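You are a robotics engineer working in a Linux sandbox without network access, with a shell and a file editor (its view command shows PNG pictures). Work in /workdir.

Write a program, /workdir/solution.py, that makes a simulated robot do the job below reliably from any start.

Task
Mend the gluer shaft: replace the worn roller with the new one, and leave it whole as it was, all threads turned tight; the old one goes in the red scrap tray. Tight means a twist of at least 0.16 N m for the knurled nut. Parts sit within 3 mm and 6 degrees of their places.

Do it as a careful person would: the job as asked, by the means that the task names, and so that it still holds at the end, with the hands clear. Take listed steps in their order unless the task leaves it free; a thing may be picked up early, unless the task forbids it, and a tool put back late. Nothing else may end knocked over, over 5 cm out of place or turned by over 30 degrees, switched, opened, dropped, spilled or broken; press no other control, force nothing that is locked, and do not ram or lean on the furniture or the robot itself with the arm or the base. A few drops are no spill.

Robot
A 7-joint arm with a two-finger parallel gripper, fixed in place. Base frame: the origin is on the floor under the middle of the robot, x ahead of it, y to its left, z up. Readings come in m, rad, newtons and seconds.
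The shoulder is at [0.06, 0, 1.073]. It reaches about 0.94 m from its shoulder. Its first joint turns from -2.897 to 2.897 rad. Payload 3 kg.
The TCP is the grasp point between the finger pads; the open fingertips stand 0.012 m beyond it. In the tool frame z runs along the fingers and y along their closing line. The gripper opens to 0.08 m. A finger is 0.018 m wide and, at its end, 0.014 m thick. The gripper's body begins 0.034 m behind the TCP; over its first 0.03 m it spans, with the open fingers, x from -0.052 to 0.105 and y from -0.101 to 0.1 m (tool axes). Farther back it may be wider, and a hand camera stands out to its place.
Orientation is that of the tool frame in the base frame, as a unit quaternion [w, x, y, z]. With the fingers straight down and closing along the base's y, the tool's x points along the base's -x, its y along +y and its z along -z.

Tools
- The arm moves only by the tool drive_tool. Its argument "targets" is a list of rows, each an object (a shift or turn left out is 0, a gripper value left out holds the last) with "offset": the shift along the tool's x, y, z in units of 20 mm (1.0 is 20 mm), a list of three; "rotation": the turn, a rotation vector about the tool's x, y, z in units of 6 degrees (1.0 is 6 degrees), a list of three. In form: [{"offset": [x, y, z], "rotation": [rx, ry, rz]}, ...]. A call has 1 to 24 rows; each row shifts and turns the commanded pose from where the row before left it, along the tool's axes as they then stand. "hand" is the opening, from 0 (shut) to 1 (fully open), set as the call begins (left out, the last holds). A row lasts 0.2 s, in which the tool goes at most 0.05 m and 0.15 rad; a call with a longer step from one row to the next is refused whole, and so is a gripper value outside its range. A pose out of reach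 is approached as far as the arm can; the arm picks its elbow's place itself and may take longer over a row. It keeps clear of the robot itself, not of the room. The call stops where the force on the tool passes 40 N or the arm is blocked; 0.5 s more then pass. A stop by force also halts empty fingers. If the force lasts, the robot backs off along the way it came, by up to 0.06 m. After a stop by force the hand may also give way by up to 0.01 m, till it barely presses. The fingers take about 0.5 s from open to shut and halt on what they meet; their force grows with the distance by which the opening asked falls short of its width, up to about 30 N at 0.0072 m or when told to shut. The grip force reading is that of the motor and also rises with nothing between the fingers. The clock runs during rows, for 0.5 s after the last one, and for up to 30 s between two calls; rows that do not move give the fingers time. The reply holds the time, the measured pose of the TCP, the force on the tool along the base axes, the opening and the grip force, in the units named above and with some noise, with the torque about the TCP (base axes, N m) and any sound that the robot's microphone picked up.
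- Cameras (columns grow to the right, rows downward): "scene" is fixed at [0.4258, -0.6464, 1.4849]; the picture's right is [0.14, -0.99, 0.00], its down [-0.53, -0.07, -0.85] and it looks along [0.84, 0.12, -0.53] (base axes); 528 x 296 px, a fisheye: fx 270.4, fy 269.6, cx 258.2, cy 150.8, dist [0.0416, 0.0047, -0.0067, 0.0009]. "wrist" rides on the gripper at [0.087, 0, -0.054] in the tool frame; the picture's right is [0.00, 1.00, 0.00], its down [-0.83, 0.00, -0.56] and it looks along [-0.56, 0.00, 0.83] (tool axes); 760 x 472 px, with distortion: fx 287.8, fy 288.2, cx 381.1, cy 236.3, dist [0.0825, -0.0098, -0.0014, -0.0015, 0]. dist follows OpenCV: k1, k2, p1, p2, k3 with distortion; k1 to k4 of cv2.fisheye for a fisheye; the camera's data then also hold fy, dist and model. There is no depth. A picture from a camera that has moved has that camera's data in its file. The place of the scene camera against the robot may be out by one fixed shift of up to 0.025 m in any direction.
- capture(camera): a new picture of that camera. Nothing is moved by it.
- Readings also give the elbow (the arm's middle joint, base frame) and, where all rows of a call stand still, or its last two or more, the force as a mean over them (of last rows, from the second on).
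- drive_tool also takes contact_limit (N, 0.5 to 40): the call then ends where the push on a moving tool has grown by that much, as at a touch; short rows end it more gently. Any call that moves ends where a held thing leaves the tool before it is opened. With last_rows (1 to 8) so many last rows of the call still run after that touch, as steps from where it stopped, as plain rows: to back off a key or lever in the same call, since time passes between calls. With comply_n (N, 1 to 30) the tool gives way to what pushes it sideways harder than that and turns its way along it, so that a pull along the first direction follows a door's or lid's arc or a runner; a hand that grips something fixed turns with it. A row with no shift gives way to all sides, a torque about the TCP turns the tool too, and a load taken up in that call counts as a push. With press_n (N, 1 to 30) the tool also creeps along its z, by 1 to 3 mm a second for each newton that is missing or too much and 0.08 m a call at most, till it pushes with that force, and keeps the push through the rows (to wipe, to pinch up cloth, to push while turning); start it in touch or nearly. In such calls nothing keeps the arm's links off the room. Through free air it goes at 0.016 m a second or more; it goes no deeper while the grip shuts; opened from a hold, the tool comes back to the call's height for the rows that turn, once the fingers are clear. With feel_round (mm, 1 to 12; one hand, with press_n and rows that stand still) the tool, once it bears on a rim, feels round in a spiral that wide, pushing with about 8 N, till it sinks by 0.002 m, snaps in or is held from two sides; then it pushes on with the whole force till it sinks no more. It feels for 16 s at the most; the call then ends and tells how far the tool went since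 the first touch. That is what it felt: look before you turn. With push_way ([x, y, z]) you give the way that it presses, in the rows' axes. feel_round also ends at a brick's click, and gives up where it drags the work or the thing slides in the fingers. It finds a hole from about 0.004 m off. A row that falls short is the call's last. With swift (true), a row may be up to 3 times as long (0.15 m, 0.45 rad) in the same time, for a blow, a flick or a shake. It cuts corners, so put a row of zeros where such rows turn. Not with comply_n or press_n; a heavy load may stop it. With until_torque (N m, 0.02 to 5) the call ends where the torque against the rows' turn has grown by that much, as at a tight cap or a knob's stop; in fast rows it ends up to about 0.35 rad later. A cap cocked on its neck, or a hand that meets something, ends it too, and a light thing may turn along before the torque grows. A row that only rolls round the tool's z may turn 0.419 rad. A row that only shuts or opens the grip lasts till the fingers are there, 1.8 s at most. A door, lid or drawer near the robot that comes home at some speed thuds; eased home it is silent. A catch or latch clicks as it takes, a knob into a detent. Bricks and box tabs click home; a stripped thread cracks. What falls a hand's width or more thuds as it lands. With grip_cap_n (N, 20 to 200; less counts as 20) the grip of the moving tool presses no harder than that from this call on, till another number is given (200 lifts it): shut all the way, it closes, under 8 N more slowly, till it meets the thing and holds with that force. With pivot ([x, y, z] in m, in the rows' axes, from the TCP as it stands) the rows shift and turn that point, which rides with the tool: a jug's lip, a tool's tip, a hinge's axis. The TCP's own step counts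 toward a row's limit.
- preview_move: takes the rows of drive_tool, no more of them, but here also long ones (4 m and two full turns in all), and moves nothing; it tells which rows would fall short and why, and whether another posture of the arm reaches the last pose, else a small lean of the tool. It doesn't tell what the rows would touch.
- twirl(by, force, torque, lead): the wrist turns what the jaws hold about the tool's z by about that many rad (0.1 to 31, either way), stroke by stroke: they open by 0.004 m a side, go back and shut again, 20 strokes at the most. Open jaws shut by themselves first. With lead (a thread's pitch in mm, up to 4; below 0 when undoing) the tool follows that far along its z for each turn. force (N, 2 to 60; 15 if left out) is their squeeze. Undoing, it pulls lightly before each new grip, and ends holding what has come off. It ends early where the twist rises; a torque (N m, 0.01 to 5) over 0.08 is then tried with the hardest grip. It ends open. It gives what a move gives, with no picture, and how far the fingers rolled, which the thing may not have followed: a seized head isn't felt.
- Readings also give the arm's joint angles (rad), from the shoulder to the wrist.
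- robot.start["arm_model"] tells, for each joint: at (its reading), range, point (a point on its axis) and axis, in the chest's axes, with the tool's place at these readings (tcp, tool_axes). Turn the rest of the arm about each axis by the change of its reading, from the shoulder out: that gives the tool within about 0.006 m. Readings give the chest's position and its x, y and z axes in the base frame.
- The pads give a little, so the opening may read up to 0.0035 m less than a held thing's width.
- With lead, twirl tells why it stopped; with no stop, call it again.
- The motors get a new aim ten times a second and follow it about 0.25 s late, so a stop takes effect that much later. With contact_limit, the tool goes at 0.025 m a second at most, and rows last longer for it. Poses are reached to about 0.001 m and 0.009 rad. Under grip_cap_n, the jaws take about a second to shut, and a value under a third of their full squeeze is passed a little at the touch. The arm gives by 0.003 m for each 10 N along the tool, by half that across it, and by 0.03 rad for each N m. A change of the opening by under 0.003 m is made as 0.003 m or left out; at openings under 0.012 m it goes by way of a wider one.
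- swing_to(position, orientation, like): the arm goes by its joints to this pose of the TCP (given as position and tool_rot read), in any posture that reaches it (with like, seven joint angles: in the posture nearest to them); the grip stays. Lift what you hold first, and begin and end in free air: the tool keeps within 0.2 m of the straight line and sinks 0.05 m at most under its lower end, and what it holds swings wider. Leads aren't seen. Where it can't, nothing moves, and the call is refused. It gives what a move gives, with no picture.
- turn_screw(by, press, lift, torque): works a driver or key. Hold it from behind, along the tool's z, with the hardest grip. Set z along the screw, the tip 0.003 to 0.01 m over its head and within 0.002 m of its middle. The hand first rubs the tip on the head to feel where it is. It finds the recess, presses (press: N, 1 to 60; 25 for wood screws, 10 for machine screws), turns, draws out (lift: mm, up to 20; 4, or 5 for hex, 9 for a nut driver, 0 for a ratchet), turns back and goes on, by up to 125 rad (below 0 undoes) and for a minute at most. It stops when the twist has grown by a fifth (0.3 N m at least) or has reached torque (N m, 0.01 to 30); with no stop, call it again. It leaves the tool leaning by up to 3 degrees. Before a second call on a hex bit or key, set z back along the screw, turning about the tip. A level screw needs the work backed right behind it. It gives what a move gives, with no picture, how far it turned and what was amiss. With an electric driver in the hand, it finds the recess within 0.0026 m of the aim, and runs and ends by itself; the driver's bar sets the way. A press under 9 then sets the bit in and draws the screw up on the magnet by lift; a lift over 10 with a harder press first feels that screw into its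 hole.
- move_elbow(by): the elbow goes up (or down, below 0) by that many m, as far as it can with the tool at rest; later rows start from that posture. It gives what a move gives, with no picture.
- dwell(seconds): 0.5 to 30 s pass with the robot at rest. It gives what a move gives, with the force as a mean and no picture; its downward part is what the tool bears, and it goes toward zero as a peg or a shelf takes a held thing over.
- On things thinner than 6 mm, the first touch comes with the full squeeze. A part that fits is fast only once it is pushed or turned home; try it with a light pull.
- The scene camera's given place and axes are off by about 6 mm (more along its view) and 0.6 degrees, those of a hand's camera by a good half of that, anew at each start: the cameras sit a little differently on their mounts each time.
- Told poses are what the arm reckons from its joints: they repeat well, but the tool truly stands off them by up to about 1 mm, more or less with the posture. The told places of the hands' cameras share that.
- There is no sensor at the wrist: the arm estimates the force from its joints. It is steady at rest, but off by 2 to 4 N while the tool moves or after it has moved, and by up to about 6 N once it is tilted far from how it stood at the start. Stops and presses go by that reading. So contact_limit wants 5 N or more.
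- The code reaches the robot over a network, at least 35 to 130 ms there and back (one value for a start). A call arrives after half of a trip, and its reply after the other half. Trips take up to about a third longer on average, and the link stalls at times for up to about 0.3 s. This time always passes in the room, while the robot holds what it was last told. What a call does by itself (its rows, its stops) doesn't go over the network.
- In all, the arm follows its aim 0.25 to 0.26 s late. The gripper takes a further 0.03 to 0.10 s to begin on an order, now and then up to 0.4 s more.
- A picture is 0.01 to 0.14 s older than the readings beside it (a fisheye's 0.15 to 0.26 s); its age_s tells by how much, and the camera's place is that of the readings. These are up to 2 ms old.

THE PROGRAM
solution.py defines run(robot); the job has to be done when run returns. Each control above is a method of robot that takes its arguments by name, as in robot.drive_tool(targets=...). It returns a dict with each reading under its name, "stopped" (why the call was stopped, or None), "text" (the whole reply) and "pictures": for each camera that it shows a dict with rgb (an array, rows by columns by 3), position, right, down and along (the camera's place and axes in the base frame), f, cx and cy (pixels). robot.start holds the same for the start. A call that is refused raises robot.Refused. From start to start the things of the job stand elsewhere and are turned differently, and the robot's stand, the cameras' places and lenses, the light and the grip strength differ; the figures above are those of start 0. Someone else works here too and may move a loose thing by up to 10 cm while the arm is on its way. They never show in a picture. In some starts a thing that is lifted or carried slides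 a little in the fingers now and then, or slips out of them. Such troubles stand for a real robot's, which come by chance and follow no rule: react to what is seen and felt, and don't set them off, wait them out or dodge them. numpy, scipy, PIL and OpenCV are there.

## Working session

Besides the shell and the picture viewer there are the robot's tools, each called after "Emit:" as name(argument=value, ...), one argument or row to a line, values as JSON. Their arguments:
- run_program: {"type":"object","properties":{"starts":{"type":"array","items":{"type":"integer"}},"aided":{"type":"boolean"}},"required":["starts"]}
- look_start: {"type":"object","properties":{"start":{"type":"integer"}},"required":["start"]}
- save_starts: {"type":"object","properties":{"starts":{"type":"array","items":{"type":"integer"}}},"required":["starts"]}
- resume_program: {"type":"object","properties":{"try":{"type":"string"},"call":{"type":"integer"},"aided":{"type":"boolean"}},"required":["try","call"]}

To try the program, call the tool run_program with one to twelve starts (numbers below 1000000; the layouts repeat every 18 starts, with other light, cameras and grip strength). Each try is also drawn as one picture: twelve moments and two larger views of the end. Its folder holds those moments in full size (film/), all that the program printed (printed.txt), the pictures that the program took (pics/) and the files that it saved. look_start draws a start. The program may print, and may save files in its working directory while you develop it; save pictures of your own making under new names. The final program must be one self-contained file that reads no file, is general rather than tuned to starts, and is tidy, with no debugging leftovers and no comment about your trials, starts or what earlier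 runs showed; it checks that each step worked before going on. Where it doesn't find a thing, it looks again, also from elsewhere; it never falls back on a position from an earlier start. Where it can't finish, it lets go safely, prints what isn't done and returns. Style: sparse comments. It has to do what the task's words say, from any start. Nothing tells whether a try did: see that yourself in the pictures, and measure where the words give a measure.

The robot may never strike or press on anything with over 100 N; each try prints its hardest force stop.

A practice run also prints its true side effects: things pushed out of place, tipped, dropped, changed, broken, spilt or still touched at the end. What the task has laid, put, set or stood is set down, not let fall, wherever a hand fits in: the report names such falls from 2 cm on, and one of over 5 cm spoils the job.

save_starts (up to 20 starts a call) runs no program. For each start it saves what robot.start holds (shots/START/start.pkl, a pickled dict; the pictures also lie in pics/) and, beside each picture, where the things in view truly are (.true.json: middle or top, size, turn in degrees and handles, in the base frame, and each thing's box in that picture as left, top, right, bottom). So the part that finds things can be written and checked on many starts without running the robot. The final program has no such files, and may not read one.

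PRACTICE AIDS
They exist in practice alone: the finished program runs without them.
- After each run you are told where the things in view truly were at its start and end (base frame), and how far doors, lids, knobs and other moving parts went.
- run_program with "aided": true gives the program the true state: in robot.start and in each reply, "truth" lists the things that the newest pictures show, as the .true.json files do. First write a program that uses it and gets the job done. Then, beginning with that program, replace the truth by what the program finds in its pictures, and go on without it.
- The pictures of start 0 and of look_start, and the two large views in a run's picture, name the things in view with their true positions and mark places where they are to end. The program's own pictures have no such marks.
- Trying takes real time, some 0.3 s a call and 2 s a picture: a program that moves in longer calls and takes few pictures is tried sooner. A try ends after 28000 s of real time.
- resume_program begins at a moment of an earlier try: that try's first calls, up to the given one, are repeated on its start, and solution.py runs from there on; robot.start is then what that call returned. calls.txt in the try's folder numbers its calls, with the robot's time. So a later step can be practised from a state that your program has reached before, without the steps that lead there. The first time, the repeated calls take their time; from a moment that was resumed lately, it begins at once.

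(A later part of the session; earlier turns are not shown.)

```bash
cd /workdir; cat src/c_arm.py src/d_bench.py
```

```text
# ---------------------------------------------------------------- moving

SHOULDER = np.array([0.06, 0.0, 1.073])
LEAST_TURN, MOST_TURN = -1.7, 3.3  # the wrist's range: the hand's yaw less the arm's bearing
ROLL, GENTLE = 0.4, 0.002  # rows for turning about the fingers, and for closing in on a touch
WRIST_GIRTHS = 0.065, 0.04  # radius kept free round the wrist: as a rule, and where there is no other way

# yaw: the way that the camera looks; lean: how far the fingers point back under the camera.
Pose = namedtuple('Pose', 'point yaw lean', defaults=[0.0])


class Mishap(Exception):
    """A step went wrong and may be tried again."""


class Dropped(Mishap):
    """A part has left the fingers."""


class Stuck(Exception):
    """The job can't go on."""


def bearing(point):
    return np.arctan2(point[1] - SHOULDER[1], point[0] - SHOULDER[0])


def at_radius(point, low, high):
    return at_height(SHOULDER, point[2]) + np.clip(apart(point, SHOULDER), low, high) * heading(bearing(point))


def tool_axes(yaw, lean):
    return np.array([-heading(yaw), heading(yaw + TURN / 4), -UP]).T @ turned([0, lean, 0])


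def raised(pose, z):
    return pose._replace(point=at_height(pose.point, max(z, pose.point[2])))


def between(start, goal, count):
    return [Pose(*(a + (b - a) * k / count for a, b in zip(start, goal))) for k in range(1, count + 1)]


def alike(a, b):
    return apart(a.point, b.point) < 0.015 and abs(a.yaw - b.yaw) < 0.3 and abs(a.lean - b.lean) < 0.1


def spare_reach(pose):
    along = tool_axes(pose.yaw, pose.lean)[:, 2]
    wrist = pose.point - 0.207 * along - SHOULDER
    return 0.712 - np.hypot(np.linalg.norm(np.cross(wrist, along)) - 0.088, wrist @ along)


def wrist_balls(pose):
    """Middles of balls that take in the wrist, with its bulge to one side, and the end of the forearm."""
    along = tool_axes(pose.yaw, pose.lean)[:, 2]
    hub = pose.point - 0.207 * along
    span = np.linalg.norm(hub - SHOULDER)
    pitch = np.arcsin((SHOULDER - hub)[2] / span) + np.arccos(min(1, (span ** 2 + 0.09) / (0.9 * span)))
    back = np.sin(pitch) * UP - np.cos(pitch) * heading(bearing(hub))
    side = np.cross(along, back) / np.sqrt(1.0001 - (along @ back) ** 2)
    offsets = np.array([[0, 0], [0.075, 0], [0.07, 0.08], [0.04, 0.16], [0, 0.24]])
    # With the forearm almost in line with the hand, the bulge may be on either side.
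    sides = [side, -side] if along @ back < -0.8 else [side]
    return np.vstack([hub + 0.088 * np.cross(side, along) + offsets @ [side, back] for side in sides])


def clearance(pose, opening, obstacles, girth=WRIST_GIRTHS[0]):
    local = (obstacles - pose.point) @ tool_axes(pose.yaw, pose.lean)
    boxes = hand_boxes(opening)[:, None]
    outside = np.maximum(np.maximum(boxes[:, :, 0] - local, local - boxes[:, :, 1]), 0)
    return min(np.sqrt((outside ** 2).sum(2).min()), cdist(wrist_balls(pose), obstacles).min() - girth)


class Arm:
    """Keeps track of the commanded pose, which the robot's rows start from, and of what is held."""

    def __init__(self, robot):
        self.robot, self.state, self.held = robot, robot.start, None
        self.pose = Pose(self.point, bearing(self.point) - self.state['joint angles'][6])
        self.sync()

    @property
    def point(self):
        return np.array(self.state['position'], float)

    @property
    def axes(self):
        return Rotation.from_quat(np.roll(self.state['tool_rot'], -1)).as_matrix()

    @property
    def twist(self):
        return self.state['torque'][2]

    def sync(self):
        self.aim = self.axes
        yaw = self.pose.yaw + wrap(np.arctan2(-self.aim[0, 1], self.aim[1, 1]) - self.pose.yaw)
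        self.pose = Pose(self.point, yaw, np.arctan2(self.aim[2, 0], -self.aim[2, 2]))

    def holds(self, part):
        return abs(self.state['grip_width'] + 0.001 - 2 * part.radius) < 0.004

    def call(self, control, **arguments):
        self.state = control(**arguments)
        left = 'left the tool' in (self.state['stopped'] or '')
        if self.held and (left or self.state['grip_width'] < 2 * self.held.radius - 0.012):
            self.sync()
            part, self.held = self.held, None
            raise Dropped(f'the {part.name} slipped out of the fingers')

    def rows(self, poses):
        point, axes, rows = self.pose.point, self.aim, []
        for pose in poses:
            new = tool_axes(pose.yaw, pose.lean)
            rows.append({'offset': ((pose.point - point) @ axes / 0.02).tolist(),
                         'rotation': (Rotation.from_matrix(axes.T @ new).as_rotvec() / np.radians(6)).tolist()})
            point, axes = pose.point, new
        return rows

    def reaches(self, poses):
        path = [pose for leg in zip([self.pose] + poses, poses) for pose in between(*leg, 4)]
        return 'short' not in self.robot.preview_move(targets=self.rows(path))['text']

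    def go(self, goal, step=0.04, turn=0.14, **options):
        """Move in a straight line; False if it was stopped on the way."""
        start = self.pose
        swing = np.hypot(goal.yaw - start.yaw, goal.lean - start.lean)
        count = int(np.ceil(max(1, np.linalg.norm(goal.point - start.point) / step, swing / turn)))
        path = between(start, goal, count)
        while path:
            batch, path = path[:24], path[24:]
            self.call(self.robot.drive_tool, targets=self.rows(batch), **options)
            self.pose, self.aim = batch[-1], tool_axes(*batch[-1][1:])
            if self.state['stopped']:
                self.sync()
                return False
        error = Rotation.from_matrix(self.aim.T @ self.axes).magnitude()
        arrived = np.linalg.norm(self.point - goal.point) < 0.008 and error < 0.05
        if not arrived:
            self.sync()
        return arrived

    def move(self, goal, **options):
        """Move through free air. Half of the error that is left goes into the next move, so that none builds up."""
        if not self.go(goal, **options) and (self.state['stopped'] or not self.go(goal, **options)):
            raise Mishap('the arm was held up on its way')
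        self.pose = self.pose._replace(point=(self.pose.point + self.point) / 2)
        self.aim = self.aim @ turned(Rotation.from_matrix(self.aim.T @ self.axes).as_rotvec() / 2)

    def feel(self, goal, force):
        """Move gently up or down. Gives how far short of the goal a touch ended the move."""
        return 0.0 if self.go(goal, step=GENTLE, contact_limit=force) else abs(self.point[2] - goal.point[2])

    def is_at(self, pose):
        return np.linalg.norm(self.point - pose.point) < 0.0015 and np.allclose(self.pose[1:], pose[1:], atol=0.01)

    def rest(self, rows=1, **options):
        self.call(self.robot.drive_tool, targets=[{'offset': [0, 0, 0]}] * rows, **options)

    def press(self, force, **options):
        self.rest(5, press_n=force, **options)
        self.sync()

    def open(self, opening):
        self.held = None
        self.rest(hand=min(1.0, opening / 0.08))

    def shut_on(self, part, force=200):
        self.rest(hand=0.0, grip_cap_n=force)
        if self.state['stopped']:
            self.sync()
            self.rest(hand=0.0)
        if not self.holds(part):
            self.open(2 * part.radius + 0.012)
            raise Mishap(f'the fingers missed the {part.name}')

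    def swing(self, point, axes, joints):
        """Go by the joints, into the posture nearest to the given one; False if there is no way."""
        try:
            self.call(self.robot.swing_to, position=point.tolist(), like=[float(angle) for angle in joints],
                      orientation=np.roll(Rotation.from_matrix(axes).as_quat(), 1).tolist())
        except self.robot.Refused:
            return False
        self.pose = Pose(point, bearing(point) - joints[6])
        if self.state['stopped']:
            self.sync()
            raise Mishap('the arm was held up on its way')
        return True

    def square(self, pose):
        """Swing to an upright pose in the plain, elbow-up posture, in which poses repeat best."""
        joints, side, axes = self.state['joint angles'], bearing(pose.point), tool_axes(pose.yaw, 0.0)
        if not self.swing(pose.point, axes, [side, joints[1], 0, joints[3], 0, joints[5], side - pose.yaw]):
            return False
        self.aim = axes
        return True

    def unhook(self):
        """Get out from behind the post on the robot's stand: back off, stretch upright and come down in front."""
        model = {name: np.array(value) for name, value in self.robot.start['arm_model'].items()}
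        start, side = self.state['joint angles'], np.sign(bearing(self.point))
        back = start[0] + 0.6 * side
        route = [start, [back, *start[1:]], [back, 0, 3.2 * side - back, 0.4, 0, 1.2, 0],
                 [side, 0, 0, 0.4, 0, 1.2, 0], [side, -0.3, 0, 2.2, 0, 1.25, 0]]
        for joints in np.vstack([np.linspace(*leg, 4)[1:] for leg in zip(route, route[1:])]):
            point, axes = model['tcp'], model['tool_axes'].T
            for k in reversed(range(7)):
                turn = turned((joints[k] - model['at'][k]) * model['axis'][k])
                point, axes = model['point'][k] + turn @ (point - model['point'][k]), turn @ axes
            self.swing(point + self.state['chest position'], axes, joints)
        self.sync()
# ---------------------------------------------------------------- the bench

CARD_HALF, CARD_HEIGHT, CARD_SLOPE = 0.26, 0.26, 0.32


def within(points, place, size, margin=0.0):
    local = (points - place.point) @ turned(place.yaw * UP)
    return (np.abs(local[..., 0]) < size[0] + margin) & (np.abs(local[..., 1]) < size[1] + margin)


def cylinder(foot, radius, low, high):
    return np.vstack([circle(foot + z * UP, radius, 24) for z in np.linspace(low, high, int((high - low) / 0.012) + 2)])


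class Bench:
    """What is known of the things on the bench."""

    def __init__(self, stand, card, views):
        self.stand, self.card, self.views = stand, card, views
        self.foot, self.z = stand.point, stand.point[2]
        self.tray = None
        self.fitted = [WORN, SLEEVE, NUT]
        self.loose = {}

    def stack(self):
        shaft = [cylinder(self.foot, 0.02, 0.01, 0.08), cylinder(self.foot, 0.028, 0.042, 0.064),
                 cylinder(self.foot, 0.01, 0.08, SHAFT_TIP)]
        return np.vstack(shaft + [cylinder(self.foot, p.radius, p.seat, p.seat + p.height) for p in self.fitted])

    def obstacles(self, but=None, stack=True):
        things = [box_sides(self.foot + PLATE[2] * UP, self.stand.yaw, np.array(PLATE) * k)[0] for k in (0.6, 0.8, 1)]
        things += [circle(self.foot + side * heading(self.stand.yaw) + 0.006 * UP, 0.011, 8) for side in (-0.066, 0.066)]
        things += [cylinder(face.top, p.radius, -p.height, 0) for p, face in self.loose.items() if p is not but]
        if stack:
            things.append(self.stack())
        if self.tray:
            things += [box_sides(self.tray.point + z * UP, self.tray.yaw, np.array(TRAY) - inset)[0]
                       for z, inset in ((0.012, 0.003), (TRAY[2], 0.003), (TRAY[2], 0))]
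        if self.card:
            slope = UP + CARD_SLOPE * heading(self.card.yaw)
            edge = self.card.point + np.outer(np.arange(-CARD_HALF, CARD_HALF, 0.015), heading(self.card.yaw + TURN / 4))
            things += [edge + z * slope - 0.003 * heading(self.card.yaw) for z in np.arange(0, CARD_HEIGHT, 0.02)]
        return np.vstack(things)

    def behind_card(self, points, margin=0.0):
        if not self.card:
            return np.zeros(points.shape[:-1], bool)
        return within(points, Place(self.card.point + 0.3 * heading(self.card.yaw), self.card.yaw), (0.3, CARD_HALF), margin)

    def in_tray(self, point):
        return self.tray is not None and within(point, self.tray, TRAY, -0.012)

    def level(self, point):
        """Height of what a part stands on at this point."""
        if within(point, self.stand, PLATE, 0.012):
            return self.z + 0.01
        return self.z + (0.004 if self.in_tray(point) else 0)

    def lies(self, part):
        return part in self.loose and np.linalg.norm(self.loose[part].tilt) > 1

    def scan(self, view, held=None, lost=None):
        """Note where the tray and the loose parts are. Gives those that are in the picture."""
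        view.hide(self.stack())
        seen = set()
        tray = find_tray(view, self.z)
        if tray and not self.behind_card(tray.point):
            self.tray = tray
            seen.add(TRAY)
        middle = view.on_level((view.lens['cx'], view.lens['cy']), self.z)
        for part in PARTS:
            if part is held or part in self.fitted:
                continue

            def possible(points):
                taken = [apart(points, face.top) < 0.02 for other, face in self.loose.items() if other is not part]
                return ~np.any(taken + [self.behind_card(points)], 0)

            def find(centre, half):
                standing = find_standing(view, part, centre, half, possible)
                return standing or part is lost and find_lying(view, part, centre[2], possible)

            face = find(middle, 0.08 + view.eye[2] - self.z)
            if face and self.level(face.top) > self.z:
                face = find(at_height(face.top, self.level(face.top)), 0.02) or face
            if face:
                self.loose[part] = face
                seen.add(part)
        return seen

    def bare(self, point):
        """Whether the first pictures showed nothing but wood round a point."""
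        rings = np.array([circle(point, radius, 18) for radius in (0.02, 0.05, 0.08)])
        samples = [view.sample(rings) for view in self.views]
        wood = [(like(tones, WOOD, 0.1) > 0.5) & (np.abs(tones[..., 0]) < 0.6) & clear for tones, clear in samples]
        return np.any(wood, 0).mean() > 0.95

    def room_at(self, point):
        room = [apart(point, self.foot) - 0.07] + [apart(point, face.top) - p.radius for p, face in self.loose.items()]
        return min(room + ([apart(point, self.tray.point) - 0.085] if self.tray else []))

    def free_spots(self):
        """Places to set a part down, the best first."""
        spots = [spot for radius in np.arange(0.15, 0.31, 0.03) for spot in circle(self.foot, radius, 30)
                 if 0.4 < apart(spot, SHOULDER) < 0.7 and self.room_at(spot) > 0.055
                 and not self.behind_card(spot, 0.12) and self.bare(spot)]
        return sorted(spots, key=lambda spot: apart(spot, self.foot) - 3 * min(self.room_at(spot), 0.1))
```

```bash
cd /workdir; sed -n 1,330p src/e_job.py
```

```text
# ---------------------------------------------------------------- the job

LEANS = 0.0, 0.2, 0.35, -0.2, 0.5, 0.73, -0.35, 0.9, -0.5, 1.0
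DEEP_LEAN = 0.73  # lets the hand's body pass the shaft's tip while the fingers hold the seated roller
STEEP_LEAN = 0.9
SWEEP = MOST_TURN - LEAST_TURN
THREAD_START = 0.0105  # the nut's height over its seat where the thread lets go of it

# offset: from the TCP to the part's top, and twist: the turn of its hexagon, both as at yaw 0.
Hold = namedtuple('Hold', 'offset twist lean tilt')


class Job:
    def __init__(self, robot):
        self.robot, self.arm = robot, Arm(robot)
        self.wood, self.mount = None, np.zeros(6)
        self.bench = self.hold = self.carried = None
        self.blocked = []
        self.todo = [('find the shaft', self.survey), ('take off the nut', lambda: self.set_aside(NUT)),
                     ('take off the sleeve', lambda: self.set_aside(SLEEVE)), ('scrap the worn roller', self.scrap),
                     ('fit the new roller', lambda: self.refit(NEW)), ('put back the sleeve', lambda: self.refit(SLEEVE)),
                     ('put back the nut', lambda: self.refit(NUT)), ('tighten the nut', self.tighten),
                     ('see that the worn roller is in the tray', self.check_tray)]

    def mend(self):
        while self.todo:
            step = self.todo[0][1]
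            try:
                self.persist(step)
            except Stuck:
                # Once the worn roller is off the shaft, it can wait for the last step.
                if step != self.scrap or WORN in self.bench.fitted or self.arm.held:
                    raise
            del self.todo[0]

    def persist(self, step):
        mishaps = []
        while len(mishaps) < 25 and sum(not isinstance(mishap, Dropped) for mishap in mishaps) < 8:
            try:
                if mishaps:
                    self.recover()
                return step()
            except Mishap as mishap:
                mishaps.append(mishap)
                print(f'Trying again: {mishap}.')
        raise Stuck(mishaps[-1])

    def recover(self):
        """Back away, and see whether a part that has slipped is on the shaft."""
        arm, part = self.arm, self.carried
        at_shaft = part and apart(arm.point, self.bench.foot) < 0.03
        if not arm.held or at_shaft and not self.draw_off():
            arm.rest(8)
            arm.open(arm.state['grip_width'] + 0.008)
        if not self.bench:
            return arm.go(raised(arm.pose, arm.point[2] + 0.06))
        self.rise()
        if part and not arm.held:
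            if at_shaft and self.gap(part) is not None:
                self.bench.fitted.append(part)
            self.carried = None

    def finish(self):
        """Set down what is held and lift the hand clear."""
        try:
            if self.arm.held:
                self.park()
        except (Mishap, Stuck, self.robot.Refused):
            if self.arm.held:
                self.arm.feel(self.arm.pose._replace(point=at_height(self.arm.point, self.bench.z)), 6)
        self.arm.open(self.arm.state['grip_width'] + 0.008)
        if self.bench:
            self.arm.go(raised(self.arm.pose, self.transit + 0.03))

    # ------------------------------------------------------------ looking

    def look(self):
        return View(self.robot.capture(camera='wrist')['pictures']['wrist'], self.wood, self.mount)

    def look_past_fingers(self, view=None):
        view = view or self.look()
        for box in hand_boxes(self.arm.state['grip_width'])[:6]:
            view.hide(self.arm.point + corners(box) @ self.arm.axes.T)
        return view

    def scan(self, lost=None):
        """Take a picture; note how the held part sits and where the loose things are."""
        view, part = self.look(), self.arm.held
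        if part:
            to_base = turned(self.arm.pose.yaw * UP)
            face = self.hold.tilt < 1 and find_held(view, part, self.arm.point + to_base @ self.hold.offset)
            if face:
                self.hold = Hold((face.top - self.arm.point) @ to_base, face.yaw - self.arm.pose.yaw, self.hold.lean,
                                 np.linalg.norm(face.tilt))
            view.hide(cylinder(self.arm.point + to_base @ self.hold.offset, part.radius, -part.height, 0))
        return self.bench.scan(self.look_past_fingers(view), part, lost)

    def survey(self):
        arm, first = self.arm, np.clip(bearing(np.array(self.robot.start['position'])), -1.4, 1.4)
        arm.open(0.08)
        for side in sorted(first + np.arange(-6, 7) * 0.45, key=lambda side: abs(side - 0.9 * first)):
            if abs(side) > 1.9:
                continue
            lookout = Pose(SHOULDER + 0.45 * heading(side) + 0.08 * UP, side)
            if not arm.square(lookout):
                if abs(bearing(arm.point)) > 1.7 and not arm.reaches([lookout]):
                    arm.unhook()
                arm.go(lookout)
            self.wood = None
            views = [self.look_past_fingers()]
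            self.wood, foot = views[0].wood, find_stand(views[0])
            if foot is not None:
                arm.move(Pose(foot - 0.12 * heading(bearing(foot)) + 0.38 * UP, bearing(foot), 0.25))
                views.append(self.look_past_fingers())
                foot = find_stand(views[1])
            if foot is not None:
                break
        else:
            raise Stuck('the shaft is nowhere to be seen')

        over = Pose(foot + (SHAFT_TIP + 0.055) * UP, bearing(foot))
        arm.move(over)
        arm.square(over)
        for turn in -1.55, 1.55, 3.1, 0:
            arm.move(over._replace(yaw=over.yaw + turn), turn=ROLL)
            views.append(self.look_past_fingers())
        foot, yaw, _, share = calibrate(views[2:], foot, plate_yaw(views[2:], foot), 0.01)
        if share > 0.4:
            foot, yaw, mount, share = calibrate(views[2:], self.touch_tip(foot), yaw, 0.0002)
        if share < 0.45:
            raise Mishap('the stand is not as it should look')
        self.mount = mount
        for view in views:
            view.remount(mount)
        self.bench = Bench(Place(foot, yaw), find_card(views[:2], foot), views)
        self.transit, self.lowest = foot[2] + SHAFT_TIP + 0.045, foot[2] + SHAFT_TIP - 0.032
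        for view in views:
            self.bench.scan(view)

    def touch_tip(self, foot):
        """Feel for the shaft's tip with shut fingers; gives the foot at its true height."""
        arm, tip = self.arm, Pose(foot + (SHAFT_TIP + 0.012) * UP, bearing(foot))
        arm.move(raised(tip, tip.point[2] + 0.025), hand=0.0)
        heights = []
        while len(heights) < 2 or abs(heights[-1] - heights[-2]) > 0.001:
            if len(heights) > 4 or arm.feel(tip._replace(point=tip.point - 0.02 * UP), 6) < 0.002:
                raise Mishap("the shaft's tip could not be felt")
            heights.append(arm.point[2])
            arm.move(tip._replace(point=at_height(tip.point, heights[-1] + 0.008)))
        arm.move(raised(tip, heights[-1] + 0.033), hand=1.0)
        return at_height(foot, heights[-1] - 0.012 - SHAFT_TIP)

    def search(self, thing, near):
        """Look from one place after another until a loose part or the tray is seen."""
        bench, side = self.bench, bearing(self.bench.foot)
        if self.arm.held:
            self.park()
        self.rise()
        self.arm.open(0.08)
        areas = [bench.foot + 0.22 * heading(side + turn) for turn in (3.14, 1.3, -1.3)] + [bench.foot]
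        for area, turn in [(near, turn) for turn in (0, 1.6, 3.1)] + [(area, turn) for turn in (0, 1.6) for area in areas]:
            point = at_radius(at_height(area - 0.06 * heading(bearing(area) + turn), bench.z + 0.25), 0.4, 0.75)
            if self.travel(Pose(point, bearing(point) + turn)):
                if thing in self.scan(thing) and (not bench.lies(thing) or self.look_down_on(thing)):
                    return
        raise Stuck(f'the {"tray" if thing is TRAY else thing.name} is nowhere to be seen')

    def look_down_on(self, part):
        """Make sure, from straight above, of a part that seems to lie on its side."""
        near = self.bench.loose.pop(part).top
        for yaw in bearing(near) + np.array([0, 1.6, 3.1]):
            if self.travel(Pose(at_height(near + 0.05 * heading(yaw), self.transit), yaw)) and part in self.scan(part):
                return True
        return False

    def gap(self, part):
        """How far over its seat a part sits on the shaft; None if it isn't there."""
        for turn in 0, 0, 1.6:
            if apart(self.arm.point, self.bench.foot) < 0.01 and abs(self.arm.pose.lean) < 0.1:
                gap = find_on_shaft(self.look(), part, self.bench.foot)
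                if gap is not None:
                    return gap
            self.over_shaft(turn, opening=0.08)
        return find_on_shaft(self.look(), part, self.bench.foot)

    # ------------------------------------------------------------ getting about

    def rise(self):
        if self.arm.point[2] < self.transit - 0.003:
            self.arm.move(raised(self.arm.pose, self.transit), step=0.03)

    def travel(self, goal):
        """Go over everything to a pose at or above goal; False if there is no way."""
        self.rise()
        start, over, obstacles = self.arm.pose, raised(goal, self.transit), self.bench.obstacles()
        if self.arm.is_at(over):
            return self.arm.reaches([goal])
        routes = [[over]]
        for z in self.transit, self.transit + 0.1:
            routes.append([raised(pose._replace(point=at_radius(pose.point, 0.45, 0.6)), z) for pose in (start, over)] + [over])

        def margins(poses):
            return np.min([(clearance(pose, 0.08, obstacles), spare_reach(pose)) for pose in poses], 0)

        least = np.minimum(margins([start, over]) - 0.002, 0.012)
        for route in routes:
            path = [pose for leg in zip([start] + route, route) for pose in between(*leg, 12)]
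            if all(margins(path) >= least) and self.arm.reaches(route + [goal]):
                for pose in route:
                    self.arm.move(pose)
                return True
        return False

    def over_shaft(self, turn=0.0, opening=None):
        pose = Pose(at_height(self.bench.foot, self.transit), bearing(self.bench.foot) + turn)
        if not self.arm.is_at(pose):
            if not self.travel(pose):
                raise Mishap('there is no way to the shaft')
            if abs(turn) < 0.6:
                self.arm.square(pose)
        if opening and abs(self.arm.state['grip_width'] - opening) > 0.003:
            self.arm.open(opening)

    def options(self, part, top, lean, girth, stack=True):
        """Poses and openings with which the hand fits round a part whose top is there, the best first."""
        obstacles = self.bench.obstacles(part, stack)
        obstacles = obstacles[obstacles[:, 2] > self.bench.level(top)]
        swept = np.vstack([obstacles - z * UP for z in (0, 0.025, 0.06, 0.11)])
        turns = np.linspace(LEAST_TURN + 0.1, MOST_TURN - 0.05, 28)
        if self.bench.lies(part) and apart(top, self.bench.loose[part].top) < 0.002:
            turns = wrap(self.bench.loose[part].yaw - bearing(top), TURN / 2) + np.array([0, TURN / 2])
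        options = []
        for turn, slack in product(turns[turns < MOST_TURN], (0.02, 0.008)):
            pose = self.pose_at(part, top, bearing(top) + turn, lean)
            opening = min(0.08, 2 * part.radius + slack)
            body = np.vstack([corners(box) for box in hand_boxes(opening)[6:]]) @ tool_axes(pose.yaw, lean)[2]
            low = min(pose.point[2] + body.min(), wrist_balls(pose)[:, 2].min() - girth)
            spare = min(spare_reach(pose), spare_reach(raised(pose, self.transit)))
            if spare < 0 or low < self.bench.z + 0.005 or any(alike(pose, other) for other in self.blocked):
                continue
            room = clearance(pose, opening, swept, girth)
            if room > 0.002:
                usual = 2.35 if lean > 0.4 else 0.0
                cost = 0.15 * abs(turn - usual) - 60 * min(room, 0.02) - 20 * min(spare, 0.025) - 15 * slack
                options.append((cost, pose, opening))
        return [option[1:] for option in sorted(options, key=lambda option: option[0])]

    def pose_at(self, part, top, yaw, lean):
        """The pose that grips a part whose top is there, or that brings the held one there."""
        if self.arm.held is part:
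            return Pose(top - turned(yaw * UP) @ self.hold.offset, yaw, lean)
        point = top - part.height / 2 * UP - part.rise * tool_axes(yaw, lean)[:, 2]
        tips = 0.012 * np.cos(lean) + 0.009 * abs(np.sin(lean)) + 0.0006
        return raised(Pose(point, yaw, lean), top[2] - part.height + tips)

    def approach(self, part, top, leans, girths=WRIST_GIRTHS[:1], stack=True):
        """Travel to above the best of the options, and give it."""
        for girth, lean in product(girths, leans):
            for pose, opening in self.options(part, top, lean, girth, stack)[:8]:
                if self.travel(pose):
                    return pose, opening
        return None, None

    # ------------------------------------------------------------ picking up and setting down

    def grip(self, part, pose, top, hexagon=0.0):
        if self.arm.feel(pose, 8) > 0.004:
            self.blocked.append(pose)
            raise Mishap(f'the hand met something on its way to the {part.name}')
        self.arm.shut_on(part, 25)
        self.arm.shut_on(part)
        self.arm.held = self.carried = part
        self.hold = Hold((top - pose.point) @ turned(pose.yaw * UP), hexagon - pose.yaw, pose.lean, 0.0)
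        self.bench.loose.pop(part, None)
        if part in self.bench.fitted:
            self.bench.fitted.remove(part)

    def top_of(self, part):
        top = self.bench.loose[part].top
        if self.bench.lies(part):
            return top - (part.rise - 0.007) * UP
        level = self.bench.level(top) + part.height
        return top if top[2] > level + 0.005 else at_height(top, level)

    def pick(self, part, leans):
        """Lift a part off the bench, with one of these leans if the hand fits so."""
        arm, bench = self.arm, self.bench
        top = bench.loose[part].top if part in bench.loose else arm.point
        for attempt in range(8):
            if part not in bench.loose or bench.lies(part):
                self.search(part, top)
            top, lying = self.top_of(part), bench.lies(part)
            order = sorted(LEANS, key=lambda lean: not lying and lean not in leans)
            pose, opening = self.approach(part, top, order, WRIST_GIRTHS)
            if pose is None:
                del bench.loose[part], self.blocked[:]
                raise Mishap(f'the hand does not fit round the {part.name}')
            for z, allowed in (self.transit, 0.008), (pose.point[2] + 0.04, 0.004):
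                arm.move(raised(self.pose_at(part, top, pose.yaw, pose.lean), z), hand=opening / 0.08)
                # Some leans hide the part from the camera; after a few tries the search's find has to do.
                if not lying and part not in self.scan() and attempt < 3:
                    del bench.loose[part]
                if part not in bench.loose or apart(self.top_of(part), top) > allowed:
                    break
                top = self.top_of(part)
            else:
                self.grip(part, self.pose_at(part, top, pose.yaw, pose.lean), top, bench.loose[part].yaw)
                overhang = 0.031 + part.radius - apart(top, bench.foot)
                if overhang > 0:
                    away = at_height(top - bench.foot, 0.0) / apart(top, bench.foot)
                    arm.move(arm.pose._replace(point=arm.point + overhang * away + 0.003 * UP), step=0.005)
                self.rise()
                if not lying:
                    return
                top = self.tip_over()
        raise Mishap(f'the {part.name} could not be picked up')

    def fetch(self, part, leans):
        """Get a part into the hand, upright and with one of these leans; it is gripped anew if need be."""
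        for _ in range(3):
            if self.arm.held is part and self.hold.lean in leans and self.hold.tilt < 0.045:
                return
            if self.arm.held:
                self.park()
            self.pick(part, leans)
        raise Mishap(f'the {part.name} could not be gripped the right way')

    def set_down(self, pose, opening, foot):
        arm, part = self.arm, self.arm.held
        top = foot + part.height * UP
```

```bash
cd /workdir; sed -n 331,640p src/e_job.py; cat src/z_debug.py src/z_drop.py build.sh
```

```text
        pose = self.pose_at(part, top - 0.0015 * UP, pose.yaw, pose.lean)
        arm.move(raised(pose, pose.point[2] + 0.035))
        if arm.feel(pose, 7) > 0.009:
            self.blocked.append(pose)
            raise Mishap(f'something is in the way of the {part.name}')
        arm.open(opening)
        self.bench.loose[part], self.carried = Face(top, 0.0, np.zeros(3), 0.0), None
        self.rise()
        if part not in self.scan():
            self.search(part, top)

    def park(self):
        """Set the held part down on a free spot of the bench."""
        part, leans = self.arm.held, [self.hold.lean, 0.8 * self.hold.lean]
        for spot in self.bench.free_spots()[:25]:
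            if self.bench.room_at(spot) > 0.055:
                pose, opening = self.approach(part, spot + part.height * UP, leans)
                if pose is not None:
                    self.scan()
                    if self.bench.room_at(spot) > 0.045:
                        return self.set_down(pose, opening, spot)
        raise Mishap(f'there is no room for the {part.name}')

    def tip_over(self):
        """Set the held part down with the hand leaning so far that it settles on another face."""
        part = self.arm.held
        depth = part.radius * np.cos(STEEP_LEAN) + part.height / 2 * np.sin(STEEP_LEAN)
        self.hold = Hold(0.006 * tool_axes(0.0, STEEP_LEAN)[:, 2] + (part.height - depth) * UP, 0.0, STEEP_LEAN, np.inf)
        self.park()
        return self.bench.loose[part].top

    # ------------------------------------------------------------ taking apart

    def stroke(self, gap, start, angle, force=200):
        """Turn the nut once by the wrist, following its thread. Gives the gap that it should have now."""
        arm = self.arm
        arm.move(self.nut_pose(gap, start), turn=ROLL)
        arm.shut_on(NUT, force)
        gap = min(gap + angle * PITCH / TURN, THREAD_START)
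        arm.go(self.nut_pose(gap, start + angle), turn=ROLL)
        arm.open(0.052)
        return gap

    def nut_pose(self, gap, turn):
        foot = self.bench.foot
        return Pose(foot + (NUT.seat + NUT.height / 2 + 0.003 + gap) * UP, bearing(foot) + turn)

    def reach_nut(self, gap):
        self.over_shaft(opening=0.056)
        if self.arm.feel(self.nut_pose(gap, 0.0), 8) > 0.004:
            raise Mishap('the hand met something on its way to the nut')
        self.arm.move(self.nut_pose(gap, 0.0))

    def unscrew(self, gap):
        self.reach_nut(gap)
        for _ in range(int(np.ceil(max(THREAD_START + 0.0005 - gap, 0.001) / (SWEEP * PITCH / TURN)))):
            gap = self.stroke(gap, LEAST_TURN, SWEEP)
        self.arm.move(self.nut_pose(gap, 0.0), turn=ROLL)
        gap = self.gap(NUT)
        if gap is None or gap < THREAD_START - 0.0012:
            raise Mishap('the nut is still on its thread')
        return gap

    def take_off(self, part, gap):
        """Grip a part on the shaft and lift it clear."""
        arm, foot = self.arm, self.bench.foot
        top = foot + (part.seat + part.height + gap) * UP
        pose = self.pose_at(part, top, bearing(foot), 0.0)
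        if pose.point[2] < self.lowest:
            self.over_shaft(opening=0.08)
            pose, _ = self.approach(part, top, [DEEP_LEAN], stack=False)
            if pose is None:
                raise Stuck(f'the hand does not fit round the {part.name}')
            arm.move(raised(pose, foot[2] + SHAFT_TIP))
        elif part is not NUT or arm.point[2] > self.transit - 0.01:
            self.over_shaft(opening=0.08)
            arm.move(raised(pose, foot[2] + SHAFT_TIP + 0.02))
        self.lift_off(part, pose, top)

    def lift_off(self, part, pose, top):
        arm = self.arm
        self.grip(part, pose, top)
        if not self.draw_off():
            arm.feel(pose, 12)
            arm.open(2 * part.radius + 0.012)
            raise Mishap(f'the {part.name} does not come off the shaft')
        arm.move(raised(pose, self.transit))

    def draw_off(self):
        """Lift the held part gently until it is over the shaft's tip; False if it sticks."""
        arm = self.arm
        clear = self.bench.z + SHAFT_TIP + 0.003 + arm.held.height - self.hold.offset[2]
        return arm.point[2] > clear or arm.feel(raised(arm.pose, clear), 10 if arm.held is NUT else 28) < 0.002

    def free(self, part):
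        """Take a part off the shaft if it is still there."""
        if part in self.bench.fitted:
            gap = self.gap(part)
            if gap is None:
                raise Mishap(f'the {part.name} is not to be seen on the shaft')
            self.take_off(part, self.unscrew(gap) if part is NUT else gap)

    def set_aside(self, part):
        self.free(part)
        if not self.arm.held:
            self.search(part, self.arm.point)
            if not self.bench.in_tray(self.bench.loose[part].top):
                return
            self.pick(part, LEANS)
        self.park()

    def scrap(self):
        arm, bench = self.arm, self.bench
        if bench.tray is None:
            self.search(TRAY, bench.foot)
        self.free(WORN)
        for _ in range(6):
            foot = bench.tray.point + 0.004 * UP
            top = foot + WORN.height * UP
            for girth in WRIST_GIRTHS:
                leans = [lean for lean in LEANS if self.options(WORN, top, lean, girth)]
                if leans:
                    break
            else:
                self.blocked.clear()
                self.search(TRAY, top)
                raise Mishap('the hand does not fit into the tray')
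            pose, opening = self.approach(WORN, top, [self.hold.lean], [girth]) if arm.held else (None, None)
            if pose is None:
                if arm.held:
                    self.park()
                self.pick(WORN, leans)
            elif not self.sees_tray(pose):
                self.search(TRAY, top)
            elif apart(bench.tray.point, top) < 0.006 and self.travel(pose):
                self.set_down(pose, opening, foot)
                if bench.in_tray(bench.loose[WORN].top):
                    return
        raise Mishap('the worn roller is not in the tray')

    def sees_tray(self, pose):
        """Look at the tray from over it. A leaning hand backs off for that, since its load hides what is under it."""
        self.travel(pose._replace(point=pose.point + 0.17 * max(pose.lean, 0) * heading(pose.yaw)))
        return TRAY in self.scan()

    def check_tray(self):
        self.search(WORN, self.bench.tray.point)
        if not self.bench.in_tray(self.bench.loose[WORN].top):
            self.scrap()

    # ------------------------------------------------------------ putting together

    def thread_on(self, part):
        """Lower the held part over the shaft as far as the hand can follow it, and let go."""
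        arm, foot = self.arm, self.bench.foot
        self.over_shaft()
        self.scan()
        if self.hold.tilt > 0.045:
            raise Mishap(f'the {part.name} has tilted in the fingers')
        yaw = bearing(foot)
        if part.hexed:
            yaw += wrap(self.bench.stand.yaw - self.hold.twist - yaw, TURN / 6)
            self.over_shaft(yaw - bearing(foot))
            self.scan()
            yaw += wrap(self.bench.stand.yaw - self.hold.twist - yaw, TURN / 6)

        def with_foot_at(height):
            return self.pose_at(part, foot + (height + part.height) * UP, yaw, 0.0)

        def slides_on(force, **options):
            arm.press(force, **options)
            return arm.point[2] < with_foot_at(rim - 0.004).point[2]

        rim, push = (SHAFT_TIP, 6) if part is NUT else (HEXAGON_TOP, 10)
        arm.move(with_foot_at(SHAFT_TIP + 0.008))
        if arm.feel(with_foot_at(rim + 0.003), 8) > 0.003:
            raise Mishap(f"the {part.name} met the shaft's tip")
        for wiggle in 0, 0.07, -0.07:
            if wiggle:
                arm.go(with_foot_at(rim + 0.004)._replace(yaw=arm.pose.yaw))
                arm.go(with_foot_at(rim + 0.004)._replace(yaw=yaw + wiggle))
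            if any(slides_on(push, comply_n=give) for give in (3, 3, 2)) or slides_on(6, feel_round=3):
                break
        else:
            raise Mishap(f'the {part.name} does not slide onto the shaft')
        if part is not NUT:
            z = max(with_foot_at(part.seat - 0.002).point[2], self.lowest)
            arm.feel(Pose(at_height(arm.point, z), arm.pose.yaw), 12)
        arm.open(2 * part.radius + 0.016)
        self.bench.fitted.append(part)
        self.carried = None
        if part is not NUT:
            arm.move(raised(arm.pose, foot[2] + SHAFT_TIP + 0.015), hand=1.0)

    def push_home(self, part):
        """Press the roller down with the fingertips, one on each side of the shaft."""
        self.over_shaft(opening=0.032)
        self.arm.feel(Pose(at_height(self.bench.foot, self.lowest - 0.002), self.arm.pose.yaw), 20)
        self.over_shaft(opening=0.08)

    def turn_nut_over(self, gap):
        """Take the nut off from the side, with level fingers, and tip it onto its other face."""
        foot, obstacles = self.bench.foot, self.bench.obstacles(stack=False)
        top = foot + (NUT.seat + NUT.height + gap) * UP
        poses = [self.pose_at(NUT, top, bearing(foot) + turn, -TURN / 4) for turn in (1.3, -1.3, 1.6, -1.6, 0.9, -0.9)]
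        self.over_shaft(opening=0.06)
        for pose in poses:
            above = raised(pose, self.transit + 0.08)
            if clearance(pose, 0.06, obstacles) > 0.008 and self.travel(above) and self.arm.reaches([pose]):
                self.arm.move(raised(pose, foot[2] + SHAFT_TIP + 0.015))
                self.lift_off(NUT, pose, top)
                self.arm.move(above)
                return self.tip_over()
        raise Stuck('the nut cannot be turned over')

    def refit(self, part):
        if part not in self.bench.fitted:
            self.fetch(part, [0.0])
            self.thread_on(part)
        gap = self.gap(part)
        if gap is None:
            self.bench.fitted.remove(part)
            raise Mishap(f'the {part.name} is not on the shaft')
        if gap > (THREAD_START + 0.003 if part is NUT else 0.0025):
            if part.hexed and gap < 0.016:
                self.push_home(part)
            else:
                self.take_off(part, gap)
            raise Mishap(f'the {part.name} has not gone home')
        if part is NUT and gap < THREAD_START / 2:
            self.turn_nut_over(gap)
            raise Mishap('the nut did not catch the thread that way up')

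    def tighten(self):
        gap = self.gap(NUT)
        if gap is None:
            self.refit(NUT)
            gap = THREAD_START
        self.reach_nut(gap)
        for _ in range(10):
            # Whole strokes stop well short of the seat; the rest is done by feel.
            angle = 0.9 * gap * TURN / PITCH - 2.8
            if angle < 0.7:
                break
            count = int(np.ceil(angle / SWEEP))
            for _ in range(1 if gap > THREAD_START - 0.001 else count):
                gap = self.stroke(gap - 0.0003, MOST_TURN, -angle / count, 30) + 0.0003
            gap = self.gap(NUT)
            if gap is None:
                raise Mishap('the nut is not on the shaft')
            if self.arm.point[2] > self.transit - 0.01:
                self.reach_nut(gap)
        else:
            raise Mishap('the nut does not run down its thread')
        twists = []
        for force in 30, 30, 30, 200, 200:
            twists.append(self.snug(force))
            if twists[-1] > 0.35 or sum(twist > 0.2 for twist in twists) > 1:
                break
        else:
            raise Mishap('the nut does not come tight')
        gap = self.gap(NUT)
        if gap is None or gap > 0.002:
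            raise Mishap('the nut is not down on its seat')

    def snug(self, force):
        """Turn the nut on in small steps until it resists. Gives the twist that falls away on letting go."""
        arm = self.arm

        def turn_to(turn):
            arm.go(self.nut_pose(0.0, turn))
            return arm.twist

        turns = np.arange(MOST_TURN - 0.3, LEAST_TURN, -0.09)
        arm.move(self.nut_pose(0.0, turns[0]), turn=ROLL)
        idle = np.mean([turn_to(turn) for turn in turns[1:7]])
        arm.shut_on(NUT, force)
        twists = [0.0] * 3
        for turn in turns[7:]:
            twists.append(turn_to(turn) - idle)
            if twists[-1] > 0.45 or np.mean(twists[-4:]) > 0.28:
                break
        arm.rest(3)
        loaded = arm.twist
        arm.open(0.052)
        arm.rest(3)
        return loaded - arm.twist


def run(robot):
    job = Job(robot)
    try:
        job.mend()
    except (Stuck, robot.Refused) as trouble:
        print(f'Stopped: {trouble}. Not done: {", ".join(name for name, _ in job.todo)}.')
    try:
        job.finish()
    except (Mishap, robot.Refused) as trouble:
        print(f'The hand is not clear: {trouble}.')
    if not job.todo:
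        print('The new roller is on the shaft, the nut is tight and the worn roller is in the scrap tray.')
# ---------------------------------------------------------------- development shim
import pickle as _pk, sys as _sys, time as _time, traceback as _tb
_LOG = open('log.txt', 'w', buffering=1); _say = print
np.set_printoptions(precision=4, suppress=True, linewidth=220)
_TN = {NUT: 'knurled nut', SLEEVE: 'long spacer sleeve', WORN: 'worn roller', NEW: 'new roller'}
def _log(*a): _say(*a, file=_LOG)
def print(*a): _log('>>>', *a); _say(*a)
_T = {}; _J = []
def _stack():
    f = _sys._getframe(2); n = []
    while f:
        if f.f_code.co_name not in ('call', 'go', 'move', '<lambda>', 'mend', 'persist', 'run', '_run', 'inner', '<listcomp>', '<genexpr>') and f.f_code.co_filename == _stack.__code__.co_filename: n.append(f.f_code.co_name)
        f = f.f_back
    return '.'.join(n[::-1])
class _Spy:
    def __init__(self, robot): self.r = robot; self.start = robot.start; self.Refused = robot.Refused; self.last = robot.start; self.n = 0; self.c = 0
    def __getattr__(self, name):
        def inner(**kw):
            where = _stack()
            try: r = getattr(self.r, name)(**kw)
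            except self.Refused as e: _log('REFUSED', name, where, e); raise
            self.c += 1
            for t in r.get('truth', []): _T[t['name']] = t
            if name == 'capture':
                self.n += 1; d = dict(r); d['last'] = {k: v for k, v in self.last.items() if k != 'pictures'}
                if _J: d['job'] = dict(wood=_J[0].wood, mount=_J[0].mount, held=_J[0].arm.held and _J[0].arm.held.name, foot=_J[0].bench and _J[0].bench.foot)
                if _SAVE: _pk.dump(d, open(f'{self.n:02d}_{where.split(".")[0]}.pkl', 'wb'))
                _log(f'#{self.c} SHOT {self.n} {where}')
            elif name == 'preview_move':
                if 'short' in r['text']: _log(f'#{self.c} preview', where, r['text'][:150])
            else:
                self.last = r
                extra = [l for l in r['text'].split('\n') if 'sound' in l or 'out of reach' in l or 'thud' in l or 'crack' in l]
                o = {k: v for k, v in kw.items() if k not in ('targets', 'position', 'orientation', 'like')}
                _log(f"#{self.c} {r['time']} {where} n={len(kw.get('targets', []))} {o or ''} p={r['position']} F={r['ft_force']} Tz={r['torque'][2]} w={r['grip_width']} g={r['grip_force']} q={r['joint angles']}", r['stopped'] and 'STOP ' + r['stopped'][:70] or '', extra or '')
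            return r
        return inner
_SAVE = True
def _wrap(name, show):
    f = globals()[name]
    def inner(*a, **k):
        t = _time.process_time(); r = f(*a, **k); s = show(r, *a)
        if s: _log('     ', name, s, f'({_time.process_time() - t:.1f}s)')
        return r
    globals()[name] = inner
def _err(face, part):
    t = _T.get(_TN[part])
    if not t: return ''
    return f"err {((face.top - t['centre'] - part.height / 2 * UP) * 1000).round(1)} yaw {np.degrees(wrap(face.yaw - np.radians(t['yaw']), TURN / 6)) * part.hexed:.1f} truetilt {t['tilt']}"
_wrap('find_standing', lambda r, v, p, *a: r and f'{p.name} {r.top} share {r.share:.2f} {_err(r, p)}')
_wrap('find_lying', lambda r, v, p, *a: r and f'{p.name} {r.top} axis {r.yaw:.2f} share {r.share:.2f} {_err(r, p)}')
_wrap('find_held', lambda r, v, p, *a: f'{p.name} ' + (f'{r.top} tilt {np.degrees(r.tilt[:2]).round(1)} share {r.share:.2f} {_err(r, p)}' if r else 'NONE'))
_wrap('find_on_shaft', lambda r, v, p, f: f"{p.name} gap {r if r is None else round(r * 1000, 2)} true {_T.get(_TN[p], {}).get('centre')} {_T.get(_TN[p], {}).get('yaw')}")
_wrap('find_tray', lambda r, *a: r and f"{r.point} {np.degrees(r.yaw):.1f} true {_T.get('scrap tray', {}).get('centre')}")
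_wrap('find_stand', lambda r, *a: f'{r}')
_wrap('find_card', lambda r, *a: f'{r}')
_wrap('calibrate', lambda r, *a: f"{r} true {_T.get('belt roller', {}).get('centre')}")
_approach = Job.approach
def _ap(self, part, top, leans, girths=WRIST_GIRTHS[:1], stack=True):
    p, o = _approach(self, part, top, leans, girths, stack)
    _log('      approach', part.name, top, p and f'turn {p.yaw - bearing(top):.2f} lean {p.lean} open {o} room {clearance(p, o, self.bench.obstacles(part, stack)):.4f} spare {spare_reach(p):.3f}')
    return p, o
Job.approach = _ap
_init = Job.__init__
def _in(self, robot): _init(self, robot); _J.append(self)
Job.__init__ = _in
_run = run
def run(robot):
    try: _run(_Spy(robot))
    except Exception: _log(_tb.format_exc()); raise
    _log('cpu', _time.process_time())
_go = Arm.go
_R = []
def _go2(self, goal, step=0.04, turn=0.14, **options):
    if not _R: _R.extend([np.random.default_rng(int(abs(self.robot.start['pictures']['wrist']['rgb'][::7, ::7].sum())) + _SEED), 0])
    rng = _R[0]
    far = np.linalg.norm(goal.point - self.pose.point)
    if self.held and _R[1] < 4 and far > 0.015 and rng.random() < (0.3 if far > 0.08 and abs(goal.point[2] - self.pose.point[2]) < 0.02 else 0.08):
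        _R[1] += 1
        k = int(rng.integers(0, 10)); mid = between(self.pose, goal, 10)[k]
        if not _go(self, mid, step, turn, **options): return False
        part, self.held = self.held, None
        _log('INJECT', part.name, self.point, 'lean', round(self.pose.lean, 2), 'foot dist', round(float(apart(self.point, _J[0].bench.foot)), 3))
        end = between(mid, goal, 2)[0] if k < 9 and abs(goal.point[2] - mid.point[2]) < 0.02 else mid
        _go(self, end, step, turn, hand=min(1.0, (2 * part.radius + 0.006) / 0.08))
        self.sync()
        raise Dropped(f'the {part.name} slipped out of the fingers (injected)')
    return _go(self, goal, step, turn, **options)
Arm.go = _go2
_SEED = 0
#!/bin/bash
cd /workdir
python - "$@" <<'P'
import sys
parts=['a_head','b_vision','c_arm','d_bench','e_job']+sys.argv[1:]
open('solution.py','w').write('\n\n\n'.join(open(f'src/{p}.py').read().strip('\n') for p in parts)+'\n')
P
python -c "import ast;ast.parse(open('/workdir/solution.py').read())" && wc -l solution.py
```

```bash
cd /workdir; cp -r src src_bak_050; cut -c1-230 runs/050_start156/log.txt | head -70; cat dev/mont.py
```

```text
#1 0.8 survey.open.rest n=1 {'hand': 1.0} p=[0.359, 0.4295, 1.0862] F=[-0.2, -0.1, 0.1] Tz=-0.02 w=0.0801 g=0.1 q=[0.953, -0.084, 0.01, 2.128, 0.002, 1.098, 0.96]  
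#2 3.0 survey.square.swing n=0  p=[0.3167, 0.3692, 1.1529] F=[0.6, -0.6, -0.2] Tz=-0.01 w=0.0801 g=0.1 q=[0.951, -0.347, 0.012, 2.229, 0.002, 1.257, -0.002]  
#3 SHOT 1 survey.look_past_fingers.look
      find_stand [0.6637 0.3328 0.7599] (0.1s)
#4 5.3 survey._go2 n=7  p=[0.5585, 0.2747, 1.1408] F=[-0.2, 0.1, 1.4] Tz=-0.15 w=0.0801 g=0.1 q=[0.681, 0.197, -0.197, 1.599, 0.035, 1.597, -0.03]  
#5 SHOT 2 survey.look_past_fingers.look
      find_stand None (0.1s)
#6 7.4 survey.square.swing n=0  p=[0.4519, 0.2208, 1.1531] F=[-0.1, -0.5, -0.2] Tz=-0.19 w=0.0801 g=0.0 q=[0.38, -0.347, 0.117, 2.224, 0.04, 1.262, -0.037]  
#7 SHOT 3 survey.look_past_fingers.look
      find_stand [0.6798 0.3297 0.7486] (0.0s)
#8 9.1 survey._go2 n=4  p=[0.5742, 0.2738, 1.1291] F=[-0.4, 0.7, 1.4] Tz=0.0 w=0.0801 g=0.1 q=[0.375, 0.248, 0.133, 1.557, -0.031, 1.593, 0.019]  
#9 SHOT 4 survey.look_past_fingers.look
      find_stand None (0.1s)
#10 12.2 survey.square.swing n=0  p=[0.131, 0.4446, 1.1529] F=[2.0, 0.9, -0.6] Tz=0.02 w=0.0801 g=0.1 q=[1.208, -0.349, 0.18, 2.222, 0.063, 1.265, -0.052]  
#11 SHOT 5 survey.look_past_fingers.look
      find_stand None (0.0s)
#12 15.9 survey.square.swing n=0  p=[0.5095, 0.0285, 1.1536] F=[1.0, 1.2, 0.0] Tz=0.01 w=0.0801 g=0.1 q=[0.063, -0.344, 0.0, 2.224, 0.0, 1.26, -0.003]  
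#13 SHOT 6 survey.look_past_fingers.look
      find_stand [0.6783 0.3222 0.7532] (0.0s)
#14 18.9 survey._go2 n=7  p=[0.5712, 0.266, 1.1331] F=[0.2, 2.0, 1.3] Tz=-0.01 w=0.0801 g=0.0 q=[0.281, 0.225, 0.223, 1.581, -0.042, 1.588, 0.031]  
#15 SHOT 7 survey.look_past_fingers.look
      find_stand None (0.1s)
#16 23.1 survey.square.swing n=0  p=[-0.0684, 0.4312, 1.1527] F=[1.7, 0.1, -1.2] Tz=-0.05 w=0.0801 g=0.1 q=[1.803, -0.346, 0.052, 2.227, 0.016, 1.258, -0.016]  
#17 SHOT 8 survey.look_past_fingers.look
      find_stand None (0.1s)
#18 27.8 survey.square.swing n=0  p=[0.4769, -0.1703, 1.1527] F=[1.4, -0.2, 0.0] Tz=0.02 w=0.0801 g=0.0 q=[-0.391, -0.342, 0.005, 2.224, 0.0, 1.262, 0.0]  
#19 SHOT 9 survey.look_past_fingers.look
      find_stand None (0.0s)
#20 29.5 survey.square.swing n=0  p=[0.3606, -0.3342, 1.1525] F=[0.7, 0.7, -0.1] Tz=-0.04 w=0.0801 g=0.0 q=[-0.859, -0.344, 0.017, 2.224, 0.007, 1.264, -0.005]  
#21 SHOT 10 survey.look_past_fingers.look
      find_stand None (0.0s)
#22 31.3 survey.square.swing n=0  p=[0.1855, -0.4316, 1.1528] F=[1.6, 0.1, 0.0] Tz=-0.16 w=0.0801 g=0.1 q=[-1.239, -0.344, -0.042, 2.224, -0.016, 1.264, 0.014]  
#23 SHOT 11 survey.look_past_fingers.look
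      find_stand None (0.0s)
#24 33.0 survey.square.swing n=0  p=[-0.0152, -0.4428, 1.1527] F=[-0.5, 0.5, 0.3] Tz=-0.05 w=0.0801 g=0.0 q=[-1.681, -0.349, -0.052, 2.229, -0.014, 1.258, 0.012]  
#25 SHOT 12 survey.look_past_fingers.look
      find_stand None (0.0s)
>>> Stopped: the shaft is nowhere to be seen. Not done: find the shaft, take off the nut, take off the sleeve, scrap the worn roller, fit the new roller, put back the sleeve, put back the nut, tighten the nut, see that the worn ro
#26 34.0 finish.open.rest n=1 {'hand': 1.0} p=[-0.0143, -0.4437, 1.1526] F=[-0.4, 0.5, 0.1] Tz=-0.06 w=0.0801 g=0.3 q=[-1.681, -0.346, -0.051, 2.227, -0.017, 1.258, 0.012]  
cpu 1.425054811
import sys, pickle, cv2, numpy as np
def load(f):
    d = pickle.load(open(f, 'rb')); p = d['pictures']; p = p['wrist'] if 'wrist' in p else p['scene']
    return p['rgb'][..., ::-1]
if __name__ == '__main__':
    crop = [int(v) for v in sys.argv[1].split(',')]  # x0,x1,y0,y1,scale,cols
    ims = [load(f) if f.endswith('pkl') else cv2.imread(f) for f in sys.argv[2:]]
    ims = [cv2.resize(i[crop[2]:crop[3], crop[0]:crop[1]], None, fx=crop[4], fy=crop[4], interpolation=cv2.INTER_CUBIC) for i in ims]
    c = crop[5]
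    while len(ims) % c: ims.append(ims[0] * 0)
    cv2.imwrite('/tmp/a.png', np.vstack([np.hstack(ims[i:i + c]) for i in range(0, len(ims), c)]))
```

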